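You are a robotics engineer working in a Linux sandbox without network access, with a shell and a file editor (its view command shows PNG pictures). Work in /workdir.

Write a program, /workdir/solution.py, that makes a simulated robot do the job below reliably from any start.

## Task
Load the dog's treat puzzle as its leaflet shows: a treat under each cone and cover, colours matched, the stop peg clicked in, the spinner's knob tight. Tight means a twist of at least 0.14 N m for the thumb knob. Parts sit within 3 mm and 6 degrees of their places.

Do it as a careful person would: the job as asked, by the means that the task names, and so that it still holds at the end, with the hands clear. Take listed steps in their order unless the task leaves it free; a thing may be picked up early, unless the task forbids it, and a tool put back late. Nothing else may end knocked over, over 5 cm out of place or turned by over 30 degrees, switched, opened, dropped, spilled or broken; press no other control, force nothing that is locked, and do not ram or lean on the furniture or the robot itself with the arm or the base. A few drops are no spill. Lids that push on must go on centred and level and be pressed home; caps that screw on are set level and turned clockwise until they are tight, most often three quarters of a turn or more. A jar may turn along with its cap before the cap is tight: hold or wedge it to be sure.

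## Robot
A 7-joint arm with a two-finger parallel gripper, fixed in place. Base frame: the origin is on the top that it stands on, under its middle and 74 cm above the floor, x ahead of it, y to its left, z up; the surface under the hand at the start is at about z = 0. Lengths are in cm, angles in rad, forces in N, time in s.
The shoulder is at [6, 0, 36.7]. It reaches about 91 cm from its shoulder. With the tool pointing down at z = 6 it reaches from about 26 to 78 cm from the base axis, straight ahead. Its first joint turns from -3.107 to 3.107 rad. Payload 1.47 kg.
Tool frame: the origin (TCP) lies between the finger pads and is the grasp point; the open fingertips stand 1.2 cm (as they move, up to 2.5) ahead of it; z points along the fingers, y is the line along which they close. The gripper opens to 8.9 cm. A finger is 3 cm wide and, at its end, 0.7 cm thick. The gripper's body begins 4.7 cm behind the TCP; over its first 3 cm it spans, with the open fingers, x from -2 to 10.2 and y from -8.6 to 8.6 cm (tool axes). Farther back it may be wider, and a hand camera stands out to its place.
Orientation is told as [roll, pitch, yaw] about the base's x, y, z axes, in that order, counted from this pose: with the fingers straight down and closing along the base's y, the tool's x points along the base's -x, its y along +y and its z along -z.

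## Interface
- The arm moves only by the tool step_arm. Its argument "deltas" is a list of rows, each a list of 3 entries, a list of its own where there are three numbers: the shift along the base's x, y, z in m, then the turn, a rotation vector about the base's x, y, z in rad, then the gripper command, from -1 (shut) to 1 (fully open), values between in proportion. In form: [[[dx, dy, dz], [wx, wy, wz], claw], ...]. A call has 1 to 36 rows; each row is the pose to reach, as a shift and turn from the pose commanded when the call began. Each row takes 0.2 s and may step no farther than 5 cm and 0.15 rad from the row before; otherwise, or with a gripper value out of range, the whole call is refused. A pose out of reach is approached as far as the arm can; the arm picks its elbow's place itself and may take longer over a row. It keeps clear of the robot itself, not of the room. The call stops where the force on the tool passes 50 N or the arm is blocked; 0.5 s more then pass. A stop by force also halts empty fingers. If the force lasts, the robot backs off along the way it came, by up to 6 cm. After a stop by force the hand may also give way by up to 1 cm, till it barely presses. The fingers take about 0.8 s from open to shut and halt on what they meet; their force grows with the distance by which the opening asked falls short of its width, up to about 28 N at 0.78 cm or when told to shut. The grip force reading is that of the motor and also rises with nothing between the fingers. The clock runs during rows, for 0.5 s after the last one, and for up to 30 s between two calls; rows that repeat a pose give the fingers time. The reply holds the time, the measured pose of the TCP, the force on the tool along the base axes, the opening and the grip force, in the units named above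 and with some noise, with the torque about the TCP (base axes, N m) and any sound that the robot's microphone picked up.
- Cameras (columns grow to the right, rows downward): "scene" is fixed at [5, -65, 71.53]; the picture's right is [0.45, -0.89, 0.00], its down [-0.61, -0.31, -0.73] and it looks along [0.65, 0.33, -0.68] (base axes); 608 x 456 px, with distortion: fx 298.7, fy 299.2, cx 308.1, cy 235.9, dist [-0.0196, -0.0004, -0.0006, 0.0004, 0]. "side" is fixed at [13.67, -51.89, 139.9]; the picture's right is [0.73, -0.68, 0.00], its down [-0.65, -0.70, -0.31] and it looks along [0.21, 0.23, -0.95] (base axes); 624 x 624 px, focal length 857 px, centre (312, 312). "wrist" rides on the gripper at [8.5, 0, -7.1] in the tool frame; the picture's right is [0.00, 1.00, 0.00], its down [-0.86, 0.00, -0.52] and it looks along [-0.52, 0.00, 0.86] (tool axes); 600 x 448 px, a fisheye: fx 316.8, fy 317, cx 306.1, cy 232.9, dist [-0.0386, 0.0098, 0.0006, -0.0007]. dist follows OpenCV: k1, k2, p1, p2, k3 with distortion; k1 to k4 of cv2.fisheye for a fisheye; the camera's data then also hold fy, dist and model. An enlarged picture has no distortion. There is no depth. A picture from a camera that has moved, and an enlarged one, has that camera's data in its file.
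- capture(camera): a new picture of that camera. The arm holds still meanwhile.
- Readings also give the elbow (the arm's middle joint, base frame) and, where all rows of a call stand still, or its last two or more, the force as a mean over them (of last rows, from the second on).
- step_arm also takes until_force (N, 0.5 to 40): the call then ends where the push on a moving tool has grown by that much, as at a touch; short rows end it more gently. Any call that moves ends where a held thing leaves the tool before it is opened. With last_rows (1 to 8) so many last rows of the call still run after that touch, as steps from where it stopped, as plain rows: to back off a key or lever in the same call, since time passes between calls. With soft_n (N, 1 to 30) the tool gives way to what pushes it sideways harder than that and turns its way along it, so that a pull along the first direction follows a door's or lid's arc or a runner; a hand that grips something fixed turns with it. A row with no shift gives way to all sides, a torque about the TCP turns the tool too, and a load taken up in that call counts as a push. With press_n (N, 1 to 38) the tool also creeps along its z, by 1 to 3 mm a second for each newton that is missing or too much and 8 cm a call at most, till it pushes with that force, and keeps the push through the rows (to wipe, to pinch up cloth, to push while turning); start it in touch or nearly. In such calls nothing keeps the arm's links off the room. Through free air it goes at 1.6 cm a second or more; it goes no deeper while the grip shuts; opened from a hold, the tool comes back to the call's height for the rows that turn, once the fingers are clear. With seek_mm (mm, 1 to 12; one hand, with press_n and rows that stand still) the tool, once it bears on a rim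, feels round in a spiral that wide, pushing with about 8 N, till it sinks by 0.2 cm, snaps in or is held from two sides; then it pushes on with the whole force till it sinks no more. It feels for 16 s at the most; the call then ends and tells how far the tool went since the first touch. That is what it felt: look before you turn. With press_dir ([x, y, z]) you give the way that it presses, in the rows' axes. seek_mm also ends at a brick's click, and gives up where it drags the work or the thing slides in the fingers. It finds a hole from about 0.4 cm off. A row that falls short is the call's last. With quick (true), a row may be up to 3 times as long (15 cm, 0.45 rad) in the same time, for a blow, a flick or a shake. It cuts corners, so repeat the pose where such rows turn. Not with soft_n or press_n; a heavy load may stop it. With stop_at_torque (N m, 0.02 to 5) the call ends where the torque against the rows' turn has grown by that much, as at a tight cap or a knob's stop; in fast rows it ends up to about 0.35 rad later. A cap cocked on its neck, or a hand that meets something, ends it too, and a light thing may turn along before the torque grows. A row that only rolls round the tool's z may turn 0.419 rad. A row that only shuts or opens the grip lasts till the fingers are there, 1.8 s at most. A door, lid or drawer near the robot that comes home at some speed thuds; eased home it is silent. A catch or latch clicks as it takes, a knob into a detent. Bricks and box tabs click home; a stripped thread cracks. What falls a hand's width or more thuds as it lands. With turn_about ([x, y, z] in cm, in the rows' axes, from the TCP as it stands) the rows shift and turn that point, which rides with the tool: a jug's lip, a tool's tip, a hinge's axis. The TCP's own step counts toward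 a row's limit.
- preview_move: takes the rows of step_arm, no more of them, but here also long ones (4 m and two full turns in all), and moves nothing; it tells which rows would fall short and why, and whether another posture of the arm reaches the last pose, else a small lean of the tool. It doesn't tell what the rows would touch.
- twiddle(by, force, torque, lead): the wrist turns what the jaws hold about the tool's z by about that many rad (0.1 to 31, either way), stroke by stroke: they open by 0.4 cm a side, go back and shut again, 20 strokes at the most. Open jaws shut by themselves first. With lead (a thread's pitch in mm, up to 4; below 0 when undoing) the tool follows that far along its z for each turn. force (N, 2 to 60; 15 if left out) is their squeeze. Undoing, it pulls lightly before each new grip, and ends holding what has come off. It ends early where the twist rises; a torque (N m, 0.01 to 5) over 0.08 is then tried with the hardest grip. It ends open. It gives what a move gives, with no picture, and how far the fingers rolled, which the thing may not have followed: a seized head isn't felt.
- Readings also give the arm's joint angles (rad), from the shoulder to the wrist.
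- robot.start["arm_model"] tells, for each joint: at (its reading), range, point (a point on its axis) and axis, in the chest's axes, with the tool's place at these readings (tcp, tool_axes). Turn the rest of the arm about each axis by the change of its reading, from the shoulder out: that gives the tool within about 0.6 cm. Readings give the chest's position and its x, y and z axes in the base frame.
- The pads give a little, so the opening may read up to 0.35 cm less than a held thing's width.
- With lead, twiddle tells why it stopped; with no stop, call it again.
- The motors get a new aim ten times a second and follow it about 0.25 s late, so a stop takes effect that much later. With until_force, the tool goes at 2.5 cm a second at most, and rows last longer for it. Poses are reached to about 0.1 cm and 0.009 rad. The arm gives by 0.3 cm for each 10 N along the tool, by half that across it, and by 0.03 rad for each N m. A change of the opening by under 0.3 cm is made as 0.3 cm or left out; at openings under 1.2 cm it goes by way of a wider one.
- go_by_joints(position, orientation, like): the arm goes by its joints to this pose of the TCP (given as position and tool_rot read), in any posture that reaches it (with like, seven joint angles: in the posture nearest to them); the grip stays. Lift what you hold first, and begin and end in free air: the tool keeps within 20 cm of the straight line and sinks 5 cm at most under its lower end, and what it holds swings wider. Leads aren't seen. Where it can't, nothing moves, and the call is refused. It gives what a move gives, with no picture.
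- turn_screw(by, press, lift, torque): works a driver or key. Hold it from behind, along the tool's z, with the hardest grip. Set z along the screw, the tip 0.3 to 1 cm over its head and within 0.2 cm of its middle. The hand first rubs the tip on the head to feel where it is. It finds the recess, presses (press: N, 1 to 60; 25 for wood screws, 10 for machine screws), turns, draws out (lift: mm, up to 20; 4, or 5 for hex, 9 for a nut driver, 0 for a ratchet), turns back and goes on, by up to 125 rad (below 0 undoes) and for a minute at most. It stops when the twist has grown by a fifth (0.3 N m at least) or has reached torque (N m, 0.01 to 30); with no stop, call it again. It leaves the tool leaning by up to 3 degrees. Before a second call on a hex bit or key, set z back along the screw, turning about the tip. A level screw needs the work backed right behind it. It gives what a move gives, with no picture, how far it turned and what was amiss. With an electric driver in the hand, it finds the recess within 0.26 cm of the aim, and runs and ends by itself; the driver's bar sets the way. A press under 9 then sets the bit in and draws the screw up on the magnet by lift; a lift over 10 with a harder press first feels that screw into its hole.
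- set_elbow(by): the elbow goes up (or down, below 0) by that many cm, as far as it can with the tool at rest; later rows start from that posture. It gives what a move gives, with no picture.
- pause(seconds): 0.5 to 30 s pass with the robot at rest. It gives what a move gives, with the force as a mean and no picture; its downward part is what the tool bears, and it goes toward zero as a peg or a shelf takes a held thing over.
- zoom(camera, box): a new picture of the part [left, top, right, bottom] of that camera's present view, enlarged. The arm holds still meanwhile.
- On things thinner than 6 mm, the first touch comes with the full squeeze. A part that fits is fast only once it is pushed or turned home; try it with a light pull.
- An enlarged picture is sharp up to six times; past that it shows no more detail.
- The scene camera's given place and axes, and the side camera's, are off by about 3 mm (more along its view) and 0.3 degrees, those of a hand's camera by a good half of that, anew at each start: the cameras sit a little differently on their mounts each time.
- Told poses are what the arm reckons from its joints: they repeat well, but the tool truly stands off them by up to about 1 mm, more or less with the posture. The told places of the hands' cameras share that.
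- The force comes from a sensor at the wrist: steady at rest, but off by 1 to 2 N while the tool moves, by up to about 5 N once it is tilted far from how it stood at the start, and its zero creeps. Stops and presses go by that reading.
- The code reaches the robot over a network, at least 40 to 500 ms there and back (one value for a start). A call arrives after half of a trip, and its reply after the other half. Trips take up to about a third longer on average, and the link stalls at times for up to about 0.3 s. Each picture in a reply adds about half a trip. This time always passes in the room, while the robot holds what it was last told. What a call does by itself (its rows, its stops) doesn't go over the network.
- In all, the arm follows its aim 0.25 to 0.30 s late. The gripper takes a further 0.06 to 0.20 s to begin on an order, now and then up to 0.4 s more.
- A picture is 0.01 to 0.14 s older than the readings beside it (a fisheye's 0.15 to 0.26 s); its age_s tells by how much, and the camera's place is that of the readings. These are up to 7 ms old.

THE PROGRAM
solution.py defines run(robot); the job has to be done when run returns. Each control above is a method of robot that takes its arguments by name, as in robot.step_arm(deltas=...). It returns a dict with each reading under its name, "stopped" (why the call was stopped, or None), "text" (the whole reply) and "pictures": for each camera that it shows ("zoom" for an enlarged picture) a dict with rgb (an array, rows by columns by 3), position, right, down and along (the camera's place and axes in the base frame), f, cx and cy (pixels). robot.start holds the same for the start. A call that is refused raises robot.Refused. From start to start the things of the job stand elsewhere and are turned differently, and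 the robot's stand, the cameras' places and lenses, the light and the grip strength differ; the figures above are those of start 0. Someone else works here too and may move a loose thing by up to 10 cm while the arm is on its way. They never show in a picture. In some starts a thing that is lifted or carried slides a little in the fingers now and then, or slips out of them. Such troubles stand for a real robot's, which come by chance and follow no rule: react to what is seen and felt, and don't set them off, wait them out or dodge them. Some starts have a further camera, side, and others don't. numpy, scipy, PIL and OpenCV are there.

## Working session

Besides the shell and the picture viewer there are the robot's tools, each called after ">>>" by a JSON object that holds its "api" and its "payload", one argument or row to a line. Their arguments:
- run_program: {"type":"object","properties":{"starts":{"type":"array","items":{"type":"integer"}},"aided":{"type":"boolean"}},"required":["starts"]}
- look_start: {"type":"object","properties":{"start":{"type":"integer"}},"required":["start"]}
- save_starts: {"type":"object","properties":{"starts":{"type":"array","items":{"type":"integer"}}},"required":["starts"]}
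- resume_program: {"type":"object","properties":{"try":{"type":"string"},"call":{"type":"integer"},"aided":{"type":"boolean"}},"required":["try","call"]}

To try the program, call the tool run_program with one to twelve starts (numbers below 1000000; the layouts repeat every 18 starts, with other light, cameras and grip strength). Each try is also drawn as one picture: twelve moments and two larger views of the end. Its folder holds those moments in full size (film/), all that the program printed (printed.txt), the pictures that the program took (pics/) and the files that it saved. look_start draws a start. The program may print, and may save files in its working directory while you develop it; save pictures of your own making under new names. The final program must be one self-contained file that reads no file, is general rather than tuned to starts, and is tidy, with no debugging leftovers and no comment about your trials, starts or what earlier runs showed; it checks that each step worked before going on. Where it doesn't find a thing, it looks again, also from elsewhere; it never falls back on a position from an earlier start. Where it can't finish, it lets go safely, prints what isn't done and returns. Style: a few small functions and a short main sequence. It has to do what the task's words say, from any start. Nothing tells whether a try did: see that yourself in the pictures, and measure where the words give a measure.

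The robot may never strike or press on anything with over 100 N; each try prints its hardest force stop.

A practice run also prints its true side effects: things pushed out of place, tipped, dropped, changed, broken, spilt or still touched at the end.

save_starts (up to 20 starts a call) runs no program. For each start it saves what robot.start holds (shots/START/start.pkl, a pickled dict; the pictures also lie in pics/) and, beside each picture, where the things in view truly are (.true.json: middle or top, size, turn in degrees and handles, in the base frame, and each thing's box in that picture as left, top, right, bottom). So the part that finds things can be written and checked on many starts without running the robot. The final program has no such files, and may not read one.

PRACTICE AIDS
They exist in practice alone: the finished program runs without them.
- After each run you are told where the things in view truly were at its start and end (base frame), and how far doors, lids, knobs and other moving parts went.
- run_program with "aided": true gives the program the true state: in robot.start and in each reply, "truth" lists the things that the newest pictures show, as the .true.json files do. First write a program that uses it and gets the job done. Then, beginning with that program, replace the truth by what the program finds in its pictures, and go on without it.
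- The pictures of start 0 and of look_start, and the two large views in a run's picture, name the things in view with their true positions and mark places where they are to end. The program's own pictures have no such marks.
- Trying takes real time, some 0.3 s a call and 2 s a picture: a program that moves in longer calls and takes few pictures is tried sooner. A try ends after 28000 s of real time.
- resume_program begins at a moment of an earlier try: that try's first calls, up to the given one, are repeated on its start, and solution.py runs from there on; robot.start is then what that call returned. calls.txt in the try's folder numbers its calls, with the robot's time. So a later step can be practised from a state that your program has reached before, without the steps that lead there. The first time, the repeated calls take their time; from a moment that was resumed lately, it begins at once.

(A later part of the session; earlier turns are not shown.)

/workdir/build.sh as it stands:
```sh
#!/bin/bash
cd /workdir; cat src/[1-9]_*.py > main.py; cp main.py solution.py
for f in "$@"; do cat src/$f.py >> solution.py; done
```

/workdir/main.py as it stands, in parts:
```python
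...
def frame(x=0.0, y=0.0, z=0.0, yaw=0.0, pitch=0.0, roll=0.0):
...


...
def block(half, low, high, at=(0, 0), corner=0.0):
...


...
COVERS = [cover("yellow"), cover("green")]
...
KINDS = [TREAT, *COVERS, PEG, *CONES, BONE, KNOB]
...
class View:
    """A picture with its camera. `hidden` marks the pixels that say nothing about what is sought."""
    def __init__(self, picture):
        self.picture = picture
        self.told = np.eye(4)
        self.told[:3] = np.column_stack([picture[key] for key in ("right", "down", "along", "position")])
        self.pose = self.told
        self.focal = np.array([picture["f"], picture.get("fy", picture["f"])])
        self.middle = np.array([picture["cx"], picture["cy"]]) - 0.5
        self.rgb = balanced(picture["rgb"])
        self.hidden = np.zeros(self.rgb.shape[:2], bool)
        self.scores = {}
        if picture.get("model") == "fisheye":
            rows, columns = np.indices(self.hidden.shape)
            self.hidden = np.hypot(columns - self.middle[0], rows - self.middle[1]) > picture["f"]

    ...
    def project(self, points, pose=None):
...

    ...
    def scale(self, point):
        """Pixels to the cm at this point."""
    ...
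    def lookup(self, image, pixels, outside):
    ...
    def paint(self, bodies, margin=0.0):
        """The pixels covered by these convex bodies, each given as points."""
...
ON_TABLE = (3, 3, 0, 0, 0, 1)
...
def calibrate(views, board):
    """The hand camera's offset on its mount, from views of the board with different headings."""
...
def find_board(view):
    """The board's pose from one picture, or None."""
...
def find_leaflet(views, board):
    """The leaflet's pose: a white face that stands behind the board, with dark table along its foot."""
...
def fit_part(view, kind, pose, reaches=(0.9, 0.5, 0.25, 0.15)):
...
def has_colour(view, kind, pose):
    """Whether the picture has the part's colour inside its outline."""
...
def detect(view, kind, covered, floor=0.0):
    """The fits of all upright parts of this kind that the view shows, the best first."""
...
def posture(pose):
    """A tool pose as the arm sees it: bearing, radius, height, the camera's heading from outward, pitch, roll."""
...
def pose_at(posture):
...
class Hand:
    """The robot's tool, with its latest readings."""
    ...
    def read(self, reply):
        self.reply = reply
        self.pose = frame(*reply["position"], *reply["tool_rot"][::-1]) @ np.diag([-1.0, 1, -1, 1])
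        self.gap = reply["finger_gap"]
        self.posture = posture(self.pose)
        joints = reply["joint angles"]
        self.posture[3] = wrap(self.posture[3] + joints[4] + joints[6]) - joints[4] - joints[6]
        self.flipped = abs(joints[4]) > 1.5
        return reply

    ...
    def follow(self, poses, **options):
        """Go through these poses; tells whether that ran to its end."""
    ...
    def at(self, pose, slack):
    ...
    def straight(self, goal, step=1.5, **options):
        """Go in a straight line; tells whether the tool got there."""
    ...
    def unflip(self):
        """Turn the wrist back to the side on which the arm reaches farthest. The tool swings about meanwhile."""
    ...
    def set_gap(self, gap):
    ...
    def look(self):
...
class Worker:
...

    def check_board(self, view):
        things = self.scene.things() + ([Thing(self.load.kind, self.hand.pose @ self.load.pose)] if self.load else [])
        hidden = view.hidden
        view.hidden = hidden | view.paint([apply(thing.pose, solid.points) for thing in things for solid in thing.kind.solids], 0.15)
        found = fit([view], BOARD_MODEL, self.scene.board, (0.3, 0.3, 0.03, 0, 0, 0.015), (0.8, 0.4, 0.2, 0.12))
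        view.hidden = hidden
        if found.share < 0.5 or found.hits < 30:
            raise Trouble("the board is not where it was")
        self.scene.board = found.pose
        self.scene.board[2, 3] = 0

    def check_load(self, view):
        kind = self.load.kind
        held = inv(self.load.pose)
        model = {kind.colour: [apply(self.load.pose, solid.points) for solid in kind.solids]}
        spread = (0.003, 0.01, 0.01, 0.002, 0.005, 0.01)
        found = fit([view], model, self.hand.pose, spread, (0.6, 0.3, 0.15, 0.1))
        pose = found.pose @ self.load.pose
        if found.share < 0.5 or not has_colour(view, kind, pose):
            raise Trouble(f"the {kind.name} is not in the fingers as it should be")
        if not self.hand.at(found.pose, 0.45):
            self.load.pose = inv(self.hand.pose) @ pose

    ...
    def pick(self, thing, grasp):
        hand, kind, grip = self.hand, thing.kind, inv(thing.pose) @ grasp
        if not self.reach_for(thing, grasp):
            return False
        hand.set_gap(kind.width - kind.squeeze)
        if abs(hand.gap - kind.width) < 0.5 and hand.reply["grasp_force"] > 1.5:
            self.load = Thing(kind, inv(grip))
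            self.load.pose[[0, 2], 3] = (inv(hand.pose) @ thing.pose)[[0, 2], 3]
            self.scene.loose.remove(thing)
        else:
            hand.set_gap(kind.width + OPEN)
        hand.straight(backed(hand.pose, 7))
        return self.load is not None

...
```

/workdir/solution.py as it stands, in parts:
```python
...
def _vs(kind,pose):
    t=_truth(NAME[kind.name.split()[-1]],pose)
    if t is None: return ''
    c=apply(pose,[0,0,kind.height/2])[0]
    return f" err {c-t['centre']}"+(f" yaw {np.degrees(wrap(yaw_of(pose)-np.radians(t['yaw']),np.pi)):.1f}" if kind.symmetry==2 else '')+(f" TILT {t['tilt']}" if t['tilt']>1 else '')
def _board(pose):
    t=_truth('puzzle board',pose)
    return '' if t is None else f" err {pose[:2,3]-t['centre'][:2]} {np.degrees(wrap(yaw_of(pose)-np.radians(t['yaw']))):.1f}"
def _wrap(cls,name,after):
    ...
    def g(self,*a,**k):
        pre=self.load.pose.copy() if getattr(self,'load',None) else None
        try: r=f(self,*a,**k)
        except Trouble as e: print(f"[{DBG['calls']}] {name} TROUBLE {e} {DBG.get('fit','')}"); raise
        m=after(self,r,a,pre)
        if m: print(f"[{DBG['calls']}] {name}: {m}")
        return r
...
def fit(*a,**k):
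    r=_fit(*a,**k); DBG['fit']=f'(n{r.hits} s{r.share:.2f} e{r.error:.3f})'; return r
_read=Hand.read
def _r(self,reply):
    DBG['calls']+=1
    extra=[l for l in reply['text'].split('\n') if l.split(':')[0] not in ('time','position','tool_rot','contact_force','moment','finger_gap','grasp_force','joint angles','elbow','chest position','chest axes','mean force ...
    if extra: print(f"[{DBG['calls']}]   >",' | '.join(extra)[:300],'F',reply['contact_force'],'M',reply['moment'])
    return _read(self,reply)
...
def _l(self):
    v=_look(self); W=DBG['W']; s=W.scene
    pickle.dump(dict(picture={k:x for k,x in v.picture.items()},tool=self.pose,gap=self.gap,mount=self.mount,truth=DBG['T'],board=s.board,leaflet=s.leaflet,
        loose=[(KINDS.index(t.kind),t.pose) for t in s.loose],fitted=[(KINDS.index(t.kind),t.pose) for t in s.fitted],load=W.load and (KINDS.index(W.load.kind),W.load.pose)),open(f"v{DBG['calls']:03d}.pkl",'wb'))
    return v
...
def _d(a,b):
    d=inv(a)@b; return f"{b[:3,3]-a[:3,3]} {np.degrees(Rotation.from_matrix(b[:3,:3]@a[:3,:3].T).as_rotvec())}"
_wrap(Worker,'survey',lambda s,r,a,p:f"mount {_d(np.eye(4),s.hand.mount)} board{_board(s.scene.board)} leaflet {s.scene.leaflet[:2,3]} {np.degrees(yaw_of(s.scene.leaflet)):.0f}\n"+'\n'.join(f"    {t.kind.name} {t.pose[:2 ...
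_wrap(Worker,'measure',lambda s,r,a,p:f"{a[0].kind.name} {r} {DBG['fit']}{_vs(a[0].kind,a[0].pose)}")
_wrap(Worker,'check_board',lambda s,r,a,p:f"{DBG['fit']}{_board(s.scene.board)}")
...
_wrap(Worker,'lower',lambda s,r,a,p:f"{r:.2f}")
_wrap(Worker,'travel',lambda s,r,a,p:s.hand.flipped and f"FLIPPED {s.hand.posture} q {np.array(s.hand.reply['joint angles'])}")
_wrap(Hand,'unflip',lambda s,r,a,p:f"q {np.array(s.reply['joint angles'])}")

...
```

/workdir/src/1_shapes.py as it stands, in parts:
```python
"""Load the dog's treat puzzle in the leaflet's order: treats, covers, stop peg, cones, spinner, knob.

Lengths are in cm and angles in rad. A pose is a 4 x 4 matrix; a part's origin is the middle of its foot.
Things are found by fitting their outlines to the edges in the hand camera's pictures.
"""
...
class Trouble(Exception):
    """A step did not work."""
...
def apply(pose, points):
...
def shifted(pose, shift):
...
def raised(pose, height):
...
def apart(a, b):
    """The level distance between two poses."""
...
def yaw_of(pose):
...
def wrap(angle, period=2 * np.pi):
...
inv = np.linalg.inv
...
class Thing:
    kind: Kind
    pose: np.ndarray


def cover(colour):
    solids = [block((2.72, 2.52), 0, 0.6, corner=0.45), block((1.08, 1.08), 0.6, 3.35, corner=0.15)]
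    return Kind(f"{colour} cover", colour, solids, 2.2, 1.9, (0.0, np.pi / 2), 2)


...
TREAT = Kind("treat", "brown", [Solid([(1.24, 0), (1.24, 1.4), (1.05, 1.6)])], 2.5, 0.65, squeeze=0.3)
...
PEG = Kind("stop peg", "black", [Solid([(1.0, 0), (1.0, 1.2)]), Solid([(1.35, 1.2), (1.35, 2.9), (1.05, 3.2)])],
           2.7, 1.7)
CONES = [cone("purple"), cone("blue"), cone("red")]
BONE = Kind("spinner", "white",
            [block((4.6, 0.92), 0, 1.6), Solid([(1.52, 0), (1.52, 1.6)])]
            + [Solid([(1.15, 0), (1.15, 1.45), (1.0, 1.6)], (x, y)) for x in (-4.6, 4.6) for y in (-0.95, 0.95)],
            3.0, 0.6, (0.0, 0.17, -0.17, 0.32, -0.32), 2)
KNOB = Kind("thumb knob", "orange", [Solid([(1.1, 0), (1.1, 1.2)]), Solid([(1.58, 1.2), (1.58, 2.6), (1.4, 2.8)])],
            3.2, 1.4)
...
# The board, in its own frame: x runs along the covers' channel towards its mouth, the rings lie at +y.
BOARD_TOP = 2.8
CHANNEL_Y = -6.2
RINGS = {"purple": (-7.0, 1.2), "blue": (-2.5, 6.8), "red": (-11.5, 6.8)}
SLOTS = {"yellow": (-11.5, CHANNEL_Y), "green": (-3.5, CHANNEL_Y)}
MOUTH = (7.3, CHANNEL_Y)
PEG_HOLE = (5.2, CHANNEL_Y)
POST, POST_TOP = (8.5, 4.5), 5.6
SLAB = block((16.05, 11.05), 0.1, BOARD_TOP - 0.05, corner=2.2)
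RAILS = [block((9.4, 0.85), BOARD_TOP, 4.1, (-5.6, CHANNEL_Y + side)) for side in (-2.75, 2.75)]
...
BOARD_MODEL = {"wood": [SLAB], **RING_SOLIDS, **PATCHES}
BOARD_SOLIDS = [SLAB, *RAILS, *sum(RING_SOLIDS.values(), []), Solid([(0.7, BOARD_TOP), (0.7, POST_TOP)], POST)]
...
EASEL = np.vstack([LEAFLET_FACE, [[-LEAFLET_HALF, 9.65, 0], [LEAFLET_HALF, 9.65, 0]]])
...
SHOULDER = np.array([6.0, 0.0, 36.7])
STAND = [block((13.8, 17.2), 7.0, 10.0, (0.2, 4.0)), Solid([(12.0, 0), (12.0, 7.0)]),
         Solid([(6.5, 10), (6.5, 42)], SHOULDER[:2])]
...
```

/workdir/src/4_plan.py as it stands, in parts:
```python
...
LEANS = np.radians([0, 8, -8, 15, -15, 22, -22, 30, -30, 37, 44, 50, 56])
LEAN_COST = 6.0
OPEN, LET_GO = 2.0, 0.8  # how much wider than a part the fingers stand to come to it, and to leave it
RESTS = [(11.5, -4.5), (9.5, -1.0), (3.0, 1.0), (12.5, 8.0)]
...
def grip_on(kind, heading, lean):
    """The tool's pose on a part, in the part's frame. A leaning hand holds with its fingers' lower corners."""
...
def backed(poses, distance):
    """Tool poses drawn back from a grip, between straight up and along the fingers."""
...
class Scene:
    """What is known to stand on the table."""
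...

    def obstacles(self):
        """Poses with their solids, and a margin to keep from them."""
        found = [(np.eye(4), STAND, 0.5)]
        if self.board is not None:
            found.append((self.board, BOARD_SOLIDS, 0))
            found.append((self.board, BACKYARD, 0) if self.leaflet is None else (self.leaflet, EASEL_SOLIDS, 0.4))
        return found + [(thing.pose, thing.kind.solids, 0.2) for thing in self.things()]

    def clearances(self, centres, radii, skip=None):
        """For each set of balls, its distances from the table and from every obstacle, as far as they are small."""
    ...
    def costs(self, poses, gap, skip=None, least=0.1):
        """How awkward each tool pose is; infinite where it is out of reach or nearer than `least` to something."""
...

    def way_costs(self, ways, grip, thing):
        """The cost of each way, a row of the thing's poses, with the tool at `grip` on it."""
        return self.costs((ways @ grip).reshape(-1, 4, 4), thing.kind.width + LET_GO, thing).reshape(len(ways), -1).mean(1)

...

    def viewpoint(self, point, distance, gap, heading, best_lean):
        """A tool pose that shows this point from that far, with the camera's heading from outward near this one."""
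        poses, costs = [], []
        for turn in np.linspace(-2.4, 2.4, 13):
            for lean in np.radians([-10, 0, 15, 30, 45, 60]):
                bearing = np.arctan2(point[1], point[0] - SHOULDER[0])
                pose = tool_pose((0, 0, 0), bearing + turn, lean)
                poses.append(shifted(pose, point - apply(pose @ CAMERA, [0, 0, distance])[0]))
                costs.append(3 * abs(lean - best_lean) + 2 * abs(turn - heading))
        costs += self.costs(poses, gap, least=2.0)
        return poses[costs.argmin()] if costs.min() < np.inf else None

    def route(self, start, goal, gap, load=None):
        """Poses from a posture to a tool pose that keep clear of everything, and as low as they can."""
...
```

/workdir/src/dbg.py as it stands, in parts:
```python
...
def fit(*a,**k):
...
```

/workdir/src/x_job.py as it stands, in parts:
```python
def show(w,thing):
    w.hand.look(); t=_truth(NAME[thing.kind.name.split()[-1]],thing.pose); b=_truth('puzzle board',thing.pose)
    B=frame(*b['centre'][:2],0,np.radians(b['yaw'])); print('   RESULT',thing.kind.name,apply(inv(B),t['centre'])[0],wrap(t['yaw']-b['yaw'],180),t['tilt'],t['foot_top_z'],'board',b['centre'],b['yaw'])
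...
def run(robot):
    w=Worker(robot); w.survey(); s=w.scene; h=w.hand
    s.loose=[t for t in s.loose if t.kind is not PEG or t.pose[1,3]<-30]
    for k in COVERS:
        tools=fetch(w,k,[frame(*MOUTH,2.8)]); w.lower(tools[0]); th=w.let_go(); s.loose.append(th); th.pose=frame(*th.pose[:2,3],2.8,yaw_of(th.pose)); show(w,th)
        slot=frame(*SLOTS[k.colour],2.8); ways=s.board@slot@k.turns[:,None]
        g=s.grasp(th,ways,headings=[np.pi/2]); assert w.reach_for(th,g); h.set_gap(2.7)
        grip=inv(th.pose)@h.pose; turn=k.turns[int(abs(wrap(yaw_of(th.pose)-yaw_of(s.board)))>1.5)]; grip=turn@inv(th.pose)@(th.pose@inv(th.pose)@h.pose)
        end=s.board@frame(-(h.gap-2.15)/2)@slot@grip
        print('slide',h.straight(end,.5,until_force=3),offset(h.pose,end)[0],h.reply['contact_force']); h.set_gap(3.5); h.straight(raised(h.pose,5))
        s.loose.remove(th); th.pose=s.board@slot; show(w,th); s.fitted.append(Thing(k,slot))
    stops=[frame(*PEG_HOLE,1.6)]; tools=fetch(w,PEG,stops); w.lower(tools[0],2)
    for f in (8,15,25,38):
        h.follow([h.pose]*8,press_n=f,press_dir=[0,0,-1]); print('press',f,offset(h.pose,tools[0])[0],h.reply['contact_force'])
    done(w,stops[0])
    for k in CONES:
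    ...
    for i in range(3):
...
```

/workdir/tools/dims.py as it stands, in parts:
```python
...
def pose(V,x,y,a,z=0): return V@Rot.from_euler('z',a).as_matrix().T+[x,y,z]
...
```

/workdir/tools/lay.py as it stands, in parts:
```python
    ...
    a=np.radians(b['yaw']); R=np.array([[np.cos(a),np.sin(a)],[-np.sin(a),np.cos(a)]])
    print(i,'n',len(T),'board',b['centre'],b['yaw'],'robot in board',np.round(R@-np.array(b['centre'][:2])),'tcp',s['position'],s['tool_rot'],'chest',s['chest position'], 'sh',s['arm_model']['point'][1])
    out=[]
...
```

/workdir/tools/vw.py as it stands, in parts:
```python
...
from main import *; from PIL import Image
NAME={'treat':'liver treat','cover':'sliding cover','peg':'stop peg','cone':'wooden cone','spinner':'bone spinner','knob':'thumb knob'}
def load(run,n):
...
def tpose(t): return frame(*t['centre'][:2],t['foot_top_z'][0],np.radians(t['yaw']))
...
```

View /tmp/m.png

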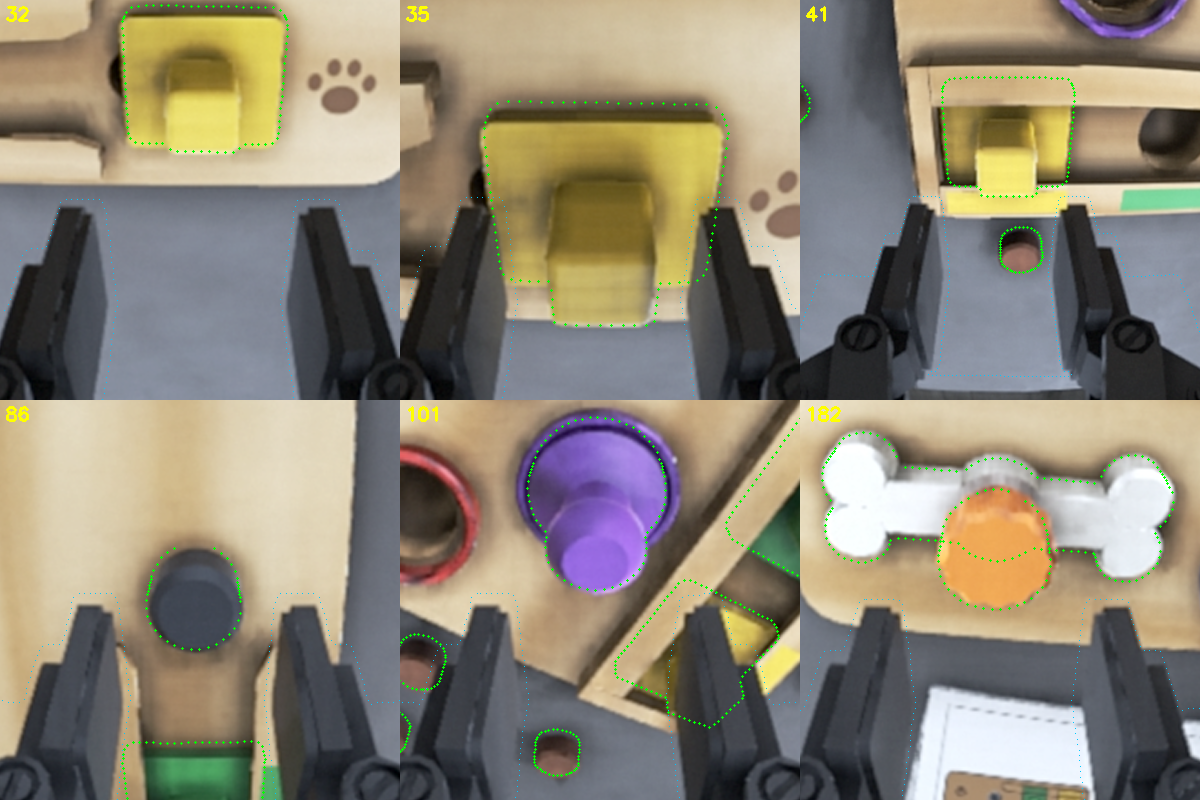

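```bash
cd /workdir && cat > /tmp/t.py <<'E'
import sys; sys.path[:0]=['/workdir','/workdir/tools']
from vw import *
np.set_printoptions(precision=2,suppress=True)
for n,ci in [(17,0),(20,0),(24,0),(32,0),(35,0),(44,1),(47,1),(51,1),(59,1),(62,1)]:
    d,v=load(18,n); k=COVERS[ci]
    th=[p for kk,p in d['loose'] if KINDS[kk] is k] or [d['tool']@d['load'][1]]
    t=min([t for t in d['truth'] if 'cover' in t['name']],key=lambda t:np.hypot(*(th[0][:2,3]-t['centre'][:2]))); P=tpose(t)
    out=[]
    for lo in (0,.3,.55):
        m={k.colour:[block((2.72,2.52),lo,.6,corner=.45),k.solids[1]]}
        for turn in (0,np.pi/2):
            f=fit([v],m,P@frame(.2,-.2,0,turn),ON_TABLE,(.9,.5,.25,.15)); out.append(f"{f.share:.2f} {f.error:.3f} {f.pose[:2,3]-P[:2,3] if not turn else ''}")
    print(n,*out,sep=' | ')
E
OMP_NUM_THREADS=1 python3 /tmp/t.py
```

```text
17 | 1.00 0.039 [-0.2   0.04] | 0.67 0.071  | 0.99 0.039 [-0.13  0.02] | 0.58 0.089  | 0.97 0.049 [-0.06  0.  ] | 0.64 0.094 
20 | 0.75 0.092 [-0.43  0.06] | 0.83 0.062  | 0.86 0.052 [-0.26  0.02] | 0.77 0.069  | 0.98 0.036 [-0.14 -0.01] | 0.73 0.097 
24 | 1.00 0.023 [-0.13  0.07] | 0.69 0.100  | 1.00 0.023 [-0.02 -0.04] | 0.68 0.113  | 0.96 0.028 [ 0.06 -0.12] | 0.55 0.128 
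32 | 0.90 0.035 [-0.23 -0.09] | 0.51 0.148  | 1.00 0.024 [-0.17 -0.03] | 0.51 0.139  | 1.00 0.025 [-0.12  0.02] | 0.56 0.110 
35 | 0.95 0.042 [-0.2  -0.08] | 0.50 0.146  | 0.98 0.038 [-0.1   0.02] | 0.64 0.101  | 0.86 0.048 [-0.11  0.1 ] | 0.73 0.073 
44 | 0.97 0.036 [-0.21 -0.06] | 0.66 0.078  | 0.98 0.043 [-0.16 -0.08] | 0.58 0.095  | 0.95 0.052 [-0.09 -0.12] | 0.63 0.091 
47 | 0.98 0.035 [-0.15 -0.07] | 0.73 0.102  | 0.99 0.039 [-0.03 -0.14] | 0.68 0.113  | 0.88 0.053 [ 0.08 -0.2 ] | 0.56 0.142 
51 | 0.87 0.063 [-0.18  0.12] | 0.67 0.108  | 0.88 0.045 [-0.04  0.04] | 0.68 0.108  | 0.86 0.043 [ 0.05 -0.05] | 0.56 0.120 
59 | 0.73 0.100 [-0.33 -0.1 ] | 0.49 0.146  | 0.80 0.076 [-0.26 -0.02] | 0.51 0.133  | 0.88 0.054 [-0.19  0.05] | 0.51 0.129 
62 | 0.67 0.107 [-0.38 -0.16] | 0.50 0.158  | 0.76 0.070 [-0.25 -0.05] | 0.52 0.151  | 0.87 0.052 [-0.17  0.06] | 0.51 0.151 
```

```bash
cd /workdir && cp -r src /tmp/src_old && python3 - <<'E'
import re
p='src/1_shapes.py'; s=open(p).read()
s=s.replace('''    kind: Kind
    pose: np.ndarray

''','''    kind: Kind
    pose: np.ndarray
    sharpness: float = 0.0  # pixels to the cm in the picture that placed it

''')
s=s.replace("block((2.72, 2.52), 0, 0.6, corner=0.45)","block((2.72, 2.52), 0.3, 0.6, corner=0.45)")
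s=s.replace("BOARD_TOP = 2.8\n","BOARD_TOP, WELL_FLOOR, PEG_FLOOR = 2.72, 0.9, 1.52\n")
s=s.replace("SLAB = block((16.05, 11.05), 0.1, BOARD_TOP - 0.05, corner=2.2)","SLAB = block((16.05, 11.05), 0.1, BOARD_TOP, corner=2.2)")
open(p,'w').write(s)
p='src/4_plan.py'; s=open(p).read()
a=s.index("    def way_costs"); b=s.index("    def viewpoint")
s=s[:a]+'''    def place_costs(self, places, grip, thing):
        """The cost of letting go of a thing at each of these poses, with the tool at `grip` on it."""
        drops = places[:, 2, 3] - places[:, 2, 3].min()
        return self.costs(places @ grip, thing.kind.width + LET_GO, thing) + 1.5 * drops

    def grasp(self, thing, places, steepest=np.inf, headings=None):
        """The best tool pose on a thing from which it can be brought to one of these poses, or None."""
        kind, best, least = thing.kind, None, np.inf
        for lean in LEANS[abs(LEANS) <= steepest]:
            for heading in headings or kind.twists:
                grip, cost = grip_on(kind, heading, lean), LEAN_COST * abs(lean) + abs(np.sin(2 * heading))
                if cost < least:
                    tools = thing.pose @ kind.turns @ grip
                    picks = cost + sum(self.costs(backed(tools, back), kind.width + OPEN, thing) for back in (0, 3.5, 7)) / 2
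                    if picks.min() < least and (cost := picks.min() + self.place_costs(places, grip, thing).min()) < least:
                        best, least = tools[picks.argmin()], cost
        return best

    def rests(self, thing):
        """The free poses on the board, in its frame, where a thing can be put down for a better grip."""
        poses = np.array([frame(*spot, BOARD_TOP, yaw) for spot in RESTS for yaw in np.arange(0, 6.2, np.pi / 6)])
        points = apply(poses, thing.kind.points)
        points[..., 2] = np.maximum(points[..., 2], BOARD_TOP + 0.8)
        free = self.clearances(apply(self.board, points), np.zeros(points.shape[1]), thing).min(0) > 0.7
        poses = poses[free & np.all(abs(points[..., :2]) < (15.5, 10.5), axis=(1, 2))]
        radii = np.linalg.norm((self.board @ poses)[:, :2, 3] - SHOULDER[:2], axis=1)
        return poses[(radii > 24) & (radii < 68)]

'''+s[b:]
open(p,'w').write(s)
E
cat > src/5_job.py <<'E'


# ---------------------------------------------------------------- looking about

class Worker:
    """The hand, what it holds and what it knows of the table."""

    def __init__(self, robot):
        self.robot, self.hand, self.scene = robot, Hand(robot), Scene()
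        self.load = None  # the held thing, with its pose in the tool frame
        self.lost_at = {}  # where a kind of part was last, when it went missing

    def travel(self, goal):
        if goal is None:
            raise Trouble("the arm has no room there")
        hand, scene = self.hand, self.scene
        for attempt in range(3):
            if attempt == 2 or hand.flipped and (attempt or not self.load):
                bearing = 0 if scene.board is None else posture(scene.board)[0]
                hand.follow(scene.route(hand.posture, pose_at([bearing, 42, 35, 0, -0.5, 0]), hand.gap, self.load))
                self.feel_load()
                hand.unflip()
            hand.follow(scene.route(hand.posture, goal, hand.gap, self.load))
            self.feel_load()
            if hand.at(goal, 0.6):
                return
        raise Trouble("the arm did not get to its goal")

    def look_at(self, point, distance, heading=0.0, lean=0.45):
        self.travel(self.scene.viewpoint(point, distance, self.hand.gap, heading, lean))
        return self.hand.look()

    def find_the_board(self):
        hand = self.hand
        views = [View(self.robot.start["pictures"]["scene"]), hand.view(self.robot.start)]
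        hand.straight(raised(hand.pose, max(0, 33 - hand.pose[2, 3])))
        bearings = [hand.posture[0], 0, -0.6, 0.6]
        while views or bearings:
            if not views:
                self.travel(pose_at([bearings.pop(0), 42, 33, 0, -0.5, 0]))
                views = [hand.look()]
            self.scene.board = find_board(views.pop(0))
            if self.scene.board is not None:
                return
        raise Trouble("the board was not found")

    def survey(self):
        """Find the board, the leaflet and the parts, and how the camera sits on the hand."""
        hand, scene = self.hand, self.scene
        self.find_the_board()
        views = [self.look_at(point, 42) for point in apply(scene.board, [[0, 3, 0], [27, 0, 0], [-27, 0, 0]])]
        scene.board = fit(views, BOARD_MODEL, scene.board, ON_TABLE, (1.5, 0.8, 0.4)).pose
        scene.leaflet = find_leaflet(views, scene.board).pose
        close = [self.look_at(apply(scene.board, [0, 0, BOARD_TOP])[0], 24, heading, 0) for heading in (-1.6, 0, 1.6)]
        hand.mount, scene.board = calibrate(close, scene.board)
        for view in views:
            view.pose = view.told @ hand.mount
            self.notice(view)

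    def notice(self, view):
        """Bring the list of loose things up to date with a picture."""
        scene = self.scene
        fixed = [apply(scene.board, solid.points) for solid in BOARD_SOLIDS] + [STAND[0].points]
        fixed += [apply(scene.leaflet, EASEL)] + [apply(scene.board @ thing.pose, thing.kind.points) for thing in scene.fitted]
        covered = view.hidden | view.paint(fixed, 0.2)

        def plain(kind, pose):
            points = apply(pose, kind.points)
            return np.mean(view.lookup(covered, view.project(points), True)) < 0.2 and view.scale(pose[:3, 3]) > 5.5

        scene.loose = [thing for thing in scene.loose
                       if not plain(thing.kind, thing.pose) or has_colour(view, thing.kind, thing.pose)]
        for kind in KINDS:
            for found in detect(view, kind, covered):
                x, y, _ = apply(inv(scene.board), found.pose[:3, 3])[0]
                if abs(x) < 58 and abs(y) < 40 and plain(kind, found.pose):
                    scene.add(Thing(kind, found.pose, view.scale(found.pose[:3, 3]) * found.share ** 2))

    def locate(self, kind):
        """The loose parts of this kind, the best seen first; looks for them if none is known."""
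        scene = self.scene
        spots = [(self.lost_at.pop(kind), 30, 0.0)] if kind in self.lost_at else []
        spots += [(point, 36, heading) for heading in (0.0, 1.2, -1.2)
                  for point in apply(scene.board, [[25, 0, 0], [-25, 0, 0], [0, -12, 0], [0, 10, 0]])]
        while True:
            things = sorted((thing for thing in scene.loose if thing.kind is kind), key=lambda thing: -thing.sharpness)
            if things:
                return things
            if not spots:
                raise Trouble(f"no {kind.name} was found")
            self.notice(self.look_at(*spots.pop(0)))

    def hide_others(self, view, thing):
        """Mark the things that stand between the camera and this one."""
        eye = view.pose[:3, 3]
        nearer = [other for other in self.scene.things() if other is not thing
                  and np.linalg.norm(other.pose[:3, 3] - eye) < np.linalg.norm(thing.pose[:3, 3] - eye)]
        view.hidden |= view.paint([apply(other.pose, solid.points) for other in nearer for solid in other.kind.solids], 0.1)

    def measure(self, view, thing):
        """The pose of a loose thing in a close view, or None if it isn't about where it was."""
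        kind = thing.kind
        self.hide_others(view, thing)
        turns = (0, np.pi / 2) if kind in COVERS else (0,)
        found = min((fit_part(view, kind, thing.pose @ frame(yaw=turn)) for turn in turns), key=lambda found: found.error)
        return found.pose if found.share > 0.6 and found.hits > 15 and has_colour(view, kind, found.pose) else None

    def check_board(self, view):
        things = self.scene.things() + ([Thing(self.load.kind, self.hand.pose @ self.load.pose)] if self.load else [])
        hidden = view.hidden
        view.hidden = hidden | view.paint([apply(thing.pose, solid.points) for thing in things for solid in thing.kind.solids], 0.15)
        found = fit([view], BOARD_MODEL, self.scene.board, (0.3, 0.3, 0.03, 0, 0, 0.015), (0.8, 0.4, 0.2, 0.12))
        view.hidden = hidden
        if found.share < 0.5 or found.hits < 30:
            raise Trouble("the board is not where it was")
        self.scene.board = found.pose
        self.scene.board[2, 3] = 0

    def check_load(self, view):
        kind = self.load.kind
        model = {kind.colour: [apply(self.load.pose, solid.points) for solid in kind.solids]}
        spread = (0.003, 0.01, 0.01, 0.002, 0.005, 0.01)
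        found = fit([view], model, self.hand.pose, spread, (0.6, 0.3, 0.15, 0.1))
        pose = found.pose @ self.load.pose
        if found.share < 0.3 or not has_colour(view, kind, pose):
            raise Trouble(f"the {kind.name} is not in the fingers as it should be")
        if not self.hand.at(found.pose, 0.45):
            self.load.pose = inv(self.hand.pose) @ pose

    # ------------------------------------------------------------ handling

    def grips(self, kind):
        return kind.width - kind.squeeze + 0.08 < self.hand.gap < kind.width + 0.5 and self.hand.reply["grasp_force"] > 1.5

    def feel_load(self):
        if self.load and not self.grips(self.load.kind):
            kind, self.load = self.load.kind, None
            self.lost_at[kind] = self.hand.pose[:3, 3] * [1, 1, 0]
            raise Trouble(f"the {kind.name} slipped out of the fingers")

    def reach_for(self, thing, grasp):
        """Put the open fingers round a thing; tells whether that worked, and else backs off."""
        hand, scene, planned, grip = self.hand, self.scene, thing.pose, inv(thing.pose) @ grasp
        hand.set_gap(thing.kind.width + OPEN)
        self.travel(backed(grasp, 7))
        view = hand.look()
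        seen = self.measure(view, thing)
        if seen is None:
            scene.loose.remove(thing)
            self.lost_at[thing.kind] = planned[:3, 3]
            self.notice(view)
            return False
        thing.pose, thing.sharpness = seen, view.scale(seen[:3, 3])
        if apart(planned, seen) > 1.2 or abs(wrap(yaw_of(planned) - yaw_of(seen))) > 0.3:
            return False
        grasp = seen @ grip
        hand.straight(backed(grasp, 4.5))
        if hand.straight(grasp, 0.5, until_force=4):
            return True
        hand.straight(backed(grasp, 7))
        return False

    def pick(self, thing, grasp):
        if grasp is None:
            raise Trouble(f"there is no way to grip the {thing.kind.name}")
        hand, kind, grip = self.hand, thing.kind, inv(thing.pose) @ grasp
        if not self.reach_for(thing, grasp):
            return False
        hand.set_gap(kind.width - kind.squeeze)
        if self.grips(kind):
            self.load = Thing(kind, inv(grip))
            self.load.pose[[0, 2], 3] = (inv(hand.pose) @ thing.pose)[[0, 2], 3]
            self.scene.loose.remove(thing)
        else:
            hand.set_gap(kind.width + OPEN)
        hand.straight(backed(hand.pose, 7))
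        self.feel_load()
        return self.load is not None

    def bring(self, places):
        """Hold the load over the handiest of these poses on the board, lined up by eye; gives the tool's pose for it."""
        hand, scene = self.hand, self.scene
        place = places[scene.place_costs(scene.board @ places, inv(self.load.pose), self.load).argmin()]
        for _ in range(3):
            self.travel(raised(scene.board @ place @ inv(self.load.pose), 4))
            view = hand.look()
            self.check_load(view)
            self.check_board(view)
            tool = scene.board @ place @ inv(self.load.pose)
            if hand.at(raised(tool, 4), 0.5):
                return tool
        raise Trouble(f"the {self.load.kind.name} could not be lined up")

    def fetch(self, kind, poses, steepest=np.inf):
        """Take a part and hold it over one of these poses, by way of a rest on the board if it takes a new grip."""
        scene = self.scene
        places = (np.array(poses)[:, None] @ kind.turns).reshape(-1, 4, 4)
        for _ in range(6):
            if self.load:
                return self.bring(places)
            things = self.locate(kind)
            for thing in things:
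                grasp = scene.grasp(thing, scene.board @ places, steepest)
                if grasp is not None:
                    self.pick(thing, grasp)
                    break
            else:
                rests = scene.rests(things[0])
                if self.pick(things[0], scene.grasp(things[0], scene.board @ rests)):
                    self.set_down(self.bring(rests))
        raise Trouble(f"the {kind.name} could not be picked up")

    def lower(self, tool, start=1.0, end=-0.3):
        """Bring the tool down until it touches; gives its height over that pose."""
        self.hand.straight(raised(tool, start), 1.0)
        self.hand.straight(raised(tool, end), 0.15, until_force=3)
        self.feel_load()
        return self.hand.pose[2, 3] - tool[2, 3]

    def let_go(self):
        hand, kind = self.hand, self.load.kind
        thing = Thing(kind, hand.pose @ self.load.pose)
        hand.set_gap(kind.width + LET_GO)
        self.load = None
        hand.straight(raised(hand.pose, 5))
        return thing

    def set_down(self, tool):
        """Put the load on the board's top."""
        self.lower(tool)
        thing = self.let_go()
        thing.pose = frame(*thing.pose[:2, 3], BOARD_TOP, yaw_of(thing.pose))
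        self.scene.loose.append(thing)
        return thing

    def confirm(self, goal):
        self.hand.look()
        self.scene.fitted.append(goal)


# ---------------------------------------------------------------- the steps

def drop_treat(worker, goal):
    """Let a treat go as deep in its well as the fingers allow."""
    tool = worker.fetch(TREAT, [raised(goal.pose, drop) for drop in (1.6, 2.0, 2.5, 3.1, 3.8)])
    worker.lower(tool, end=0)
    worker.let_go()


def slide_cover(worker, goal):
    """Lay a cover before the channel's mouth and push it in, loose between the fingers so that the rails guide it."""
    hand, scene, kind = worker.hand, worker.scene, goal.kind
    thing = worker.set_down(worker.fetch(kind, [frame(*MOUTH, BOARD_TOP)]))
    slots = scene.board @ goal.pose @ kind.turns
    if not worker.reach_for(thing, scene.grasp(thing, slots, headings=[np.pi / 2])):
        raise Trouble(f"the {kind.name} could not be reached")
    hand.set_gap(2.7)
    slot = min(slots, key=lambda slot: abs(wrap(yaw_of(slot) - yaw_of(thing.pose))))
    end = shifted(slot @ inv(thing.pose) @ hand.pose, -scene.board[:3, 0] * (hand.gap - 2.15) / 2)
    hand.straight(end, 0.5, until_force=3)
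    hand.set_gap(3.5)
    hand.straight(raised(hand.pose, 5))
    scene.loose.remove(thing)


def click_peg(worker, goal):
    hand = worker.hand
    worker.lower(worker.fetch(PEG, [goal.pose]), 2)
    for force in (10, 16, 22, 28, 33, 38):
        hand.follow([hand.pose] * 8, press_n=force, press_dir=[0, 0, -1])
        if "snap" in hand.reply["text"]:
            break
    worker.let_go()


def set_part(worker, goal):
    worker.lower(worker.fetch(goal.kind, [goal.pose]), 3.3 if goal.kind is BONE else 1.4)
    worker.let_go()


def screw_knob(worker, goal):
    hand = worker.hand
    worker.lower(worker.fetch(KNOB, [goal.pose], steepest=0), 2)
    for _ in range(5):
        if hand.read(worker.robot.twiddle(by=31, lead=1.25, torque=0.18))["stopped"]:
            break
    worker.let_go()


STEPS = [(drop_treat, Thing(TREAT, frame(*well, WELL_FLOOR))) for well in [*SLOTS.values(), *RINGS.values()]]
STEPS += [(slide_cover, Thing(kind, frame(*SLOTS[kind.colour], BOARD_TOP))) for kind in COVERS]
STEPS += [(click_peg, Thing(PEG, frame(*PEG_HOLE, PEG_FLOOR)))]
STEPS += [(set_part, Thing(kind, frame(*RINGS[kind.colour], BOARD_TOP))) for kind in CONES]
STEPS += [(set_part, Thing(BONE, frame(*POST, BOARD_TOP))), (screw_knob, Thing(KNOB, frame(*POST, BOARD_TOP + BONE.height)))]


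def carry_out(worker, action, goal):
    for attempts_left in reversed(range(4)):
        try:
            action(worker, goal)
            return worker.confirm(goal)
        except Trouble as trouble:
            if not attempts_left:
                raise
            print(f"Trying again: {trouble}.")


def run(robot):
    worker, steps = Worker(robot), list(STEPS)
    try:
        worker.survey()
        while steps:
            carry_out(worker, *steps[0])
            steps.pop(0)
    except (Trouble, robot.Refused) as trouble:
        print(f"Stopped: {trouble}. Not in place: {', '.join(goal.kind.name for _, goal in steps)}.")
    worker.hand.straight(raised(worker.hand.pose, 8))
E
python3 - <<'E'
p='/workdir/src/4_plan.py'; s=open(p).read()
s=s.replace('''    def obstacles(self):''','''    def add(self, new):
        """Take note of a loose thing, unless a sharper picture has shown something at that place."""
        rivals = [thing for thing in self.loose if apart(thing.pose, new.pose) < 2.4]
        if all(thing.sharpness < new.sharpness or thing.kind is new.kind and apart(thing.pose, new.pose) > 1 for thing in rivals):
            self.loose = [thing for thing in self.loose if thing not in rivals] + [new]

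    def obstacles(self):''')
open(p,'w').write(s)
E
cat > src/dbg.py <<'E'


# ================================================================ development only
import functools, pickle, time, traceback
np.set_printoptions(precision=2, suppress=True, linewidth=200)
NAME={'treat':'liver treat','cover':'sliding cover','peg':'stop peg','cone':'wooden cone','spinner':'bone spinner','knob':'thumb knob'}
DBG=dict(n=0,calls=-1,W=None,T=None,log=open('log.txt','w'))
def log(*a): print(f"[{DBG['calls']}]",*a,file=DBG['log'],flush=True)
_print=print
def print(*a,**k):
    if 'file' not in k: _print(f"[{DBG['calls']}] !!!",*a,file=DBG['log'],flush=True)
    _print(*a,**k)
def _truth(name,pose):
    T=[t for t in (DBG['T'] or []) if t['name']==name]
    return min(T,key=lambda t:np.hypot(*(pose[:2,3]-t['centre'][:2])),default=None)
def _vs(kind,pose):
    t=_truth(NAME[kind.name.split()[-1]],pose)
    if t is None: return ''
    c=apply(pose,[0,0,kind.height/2])[0]
    return f" err {c-t['centre']}"+(f" yaw {np.degrees(wrap(yaw_of(pose)-np.radians(t['yaw']),np.pi)):.1f}" if kind.symmetry==2 else '')+(f" TILT {t['tilt']}" if t['tilt']>1 else '')
def _board(pose):
    t=_truth('puzzle board',pose)
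    return '' if t is None else f" err {pose[:2,3]-t['centre'][:2]} {np.degrees(wrap(yaw_of(pose)-np.radians(t['yaw']))):.1f}"
def _wrap(cls,name,after):
    if not hasattr(cls,name): return
    f=getattr(cls,name)
    @functools.wraps(f)
    def g(self,*a,**k):
        pre=self.load.pose.copy() if getattr(self,'load',None) else None
        DBG['fits']=[]
        try: r=f(self,*a,**k)
        except Trouble as e:
            if not getattr(e,'seen',0): log(f"{name} TROUBLE {e} {_fits()}")
            e.seen=1; raise
        m=after(self,r,a,pre)
        if m: log(f"{name}: {m}")
        return r
    setattr(cls,name,g)
_fit=fit
def fit(*a,**k):
    r=_fit(*a,**k); DBG.setdefault('fits',[]).append(r); return r
def _fits(): return ''.join(f'(n{r.hits} s{r.share:.2f} e{r.error:.3f})' for r in DBG.get('fits',[])[-3:])
_read=Hand.read
def _r(self,reply):
    DBG['calls']+=1
    extra=[l.split(';')[0] for l in reply['text'].split('\n') if l.split(':')[0] not in ('time','position','tool_rot','contact_force','moment','finger_gap','grasp_force','joint angles','elbow','chest position','chest axes','mean force','stops so far',"joints allow a turn about the tool's z of") and not l.startswith('stops so far') and not reply.get('pictures')]
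    if extra: log("  >",' | '.join(extra).replace('the force on the tool changed by as much as was asked','touch')[:300],'F',reply['contact_force'],'M',reply['moment'],'gap',reply['finger_gap'])
    return _read(self,reply)
Hand.read=_r
_view=Hand.view
def _v(self,reply):
    if reply is not self.robot.start: DBG['calls']+=1
    DBG['T']=reply.get('truth'); return _view(self,reply)
Hand.view=_v
_look=Hand.look
def _l(self):
    v=_look(self); W=DBG['W']; s=W.scene
    pickle.dump(dict(picture={k:x for k,x in v.picture.items()},tool=self.pose,gap=self.gap,mount=self.mount,truth=DBG['T'],board=s.board,leaflet=s.leaflet,
        loose=[(KINDS.index(t.kind),t.pose) for t in s.loose],fitted=[(KINDS.index(t.kind),t.pose) for t in s.fitted],load=W.load and (KINDS.index(W.load.kind),W.load.pose)),open(f"v{DBG['calls']:03d}.pkl",'wb'))
    return v
Hand.look=_l
_init=Worker.__init__
def _i(self,robot): DBG['W']=self; _init(self,robot)
Worker.__init__=_i
def _d(a,b):
    return f"{b[:3,3]-a[:3,3]} {np.degrees(Rotation.from_matrix(b[:3,:3]@a[:3,:3].T).as_rotvec())}"
def _result(s,goal):
    t=_truth(NAME[goal.kind.name.split()[-1]],s.scene.board@goal.pose); b=_truth('puzzle board',s.scene.board)
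    if t is None or b is None: return f'{goal.kind.name} no truth'
    B=frame(*b['centre'][:2],0,np.radians(b['yaw'])); d=apply(inv(B),t['centre'])[0]-goal.pose[:3,3]-[0,0,goal.kind.height/2]
    yaw=wrap(t['yaw']-b['yaw'],180)*(goal.kind.symmetry==2)
    return f"RESULT {goal.kind.name} {d} yaw {yaw:.0f} tilt {t['tilt']} t={s.hand.reply['time']}"+(' BAD' if np.linalg.norm(d)>.3 or abs(yaw)>4 or t['tilt']>4 else '')
_wrap(Worker,'survey',lambda s,r,a,p:f"mount {_d(np.eye(4),s.hand.mount)} board{_board(s.scene.board)} leaflet {s.scene.leaflet[:2,3]} {np.degrees(yaw_of(s.scene.leaflet)):.0f}\n"+'\n'.join(f"    {t.kind.name} {t.pose[:2,3]} {t.sharpness:.1f}{_vs(t.kind,t.pose)}" for t in s.scene.loose))
_wrap(Worker,'measure',lambda s,r,a,p:f"{a[1].kind.name} {'MISSING' if r is None else ''} {_fits()}{_vs(a[1].kind,a[1].pose if r is None else r)}")
_wrap(Worker,'check_board',lambda s,r,a,p:f"{_fits()}{_board(s.scene.board)}")
_wrap(Worker,'check_load',lambda s,r,a,p:f"{_fits()} {'' if np.allclose(p,s.load.pose) else 'MOVED '+_d(p,s.load.pose)}{_vs(s.load.kind,s.hand.pose@s.load.pose)}")
_wrap(Worker,'pick',lambda s,r,a,p:f"{a[0].kind.name} {r} gap {s.hand.gap} f {s.hand.reply['grasp_force']} r{posture(a[1])[1]:.0f} psi {posture(a[1])[3]:.1f} lean {-np.degrees(posture(a[1])[4]):.0f} t={s.hand.reply['time']}")
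_wrap(Worker,'lower',lambda s,r,a,p:f"{r:.2f} (tool z {a[0][2,3]:.1f})")
_wrap(Worker,'confirm',lambda s,r,a,p:_fits()+_result(s,a[0]))
_wrap(Worker,'locate',lambda s,r,a,p:None)
_wrap(Worker,'travel',lambda s,r,a,p:s.hand.flipped and f"FLIPPED {s.hand.posture} q {np.array(s.hand.reply['joint angles'])}")
_wrap(Hand,'unflip',lambda s,r,a,p:f"q {np.array(s.reply['joint angles'])}")
_run=run
def run(robot):
    t=time.process_time()
    try: _run(robot)
    except Exception: print(traceback.format_exc())
    log(f'cpu {time.process_time()-t:.0f}')
E
./build.sh dbg && python3 -c "import solution" && rm -f log.txt
```

```text
(no output)
```

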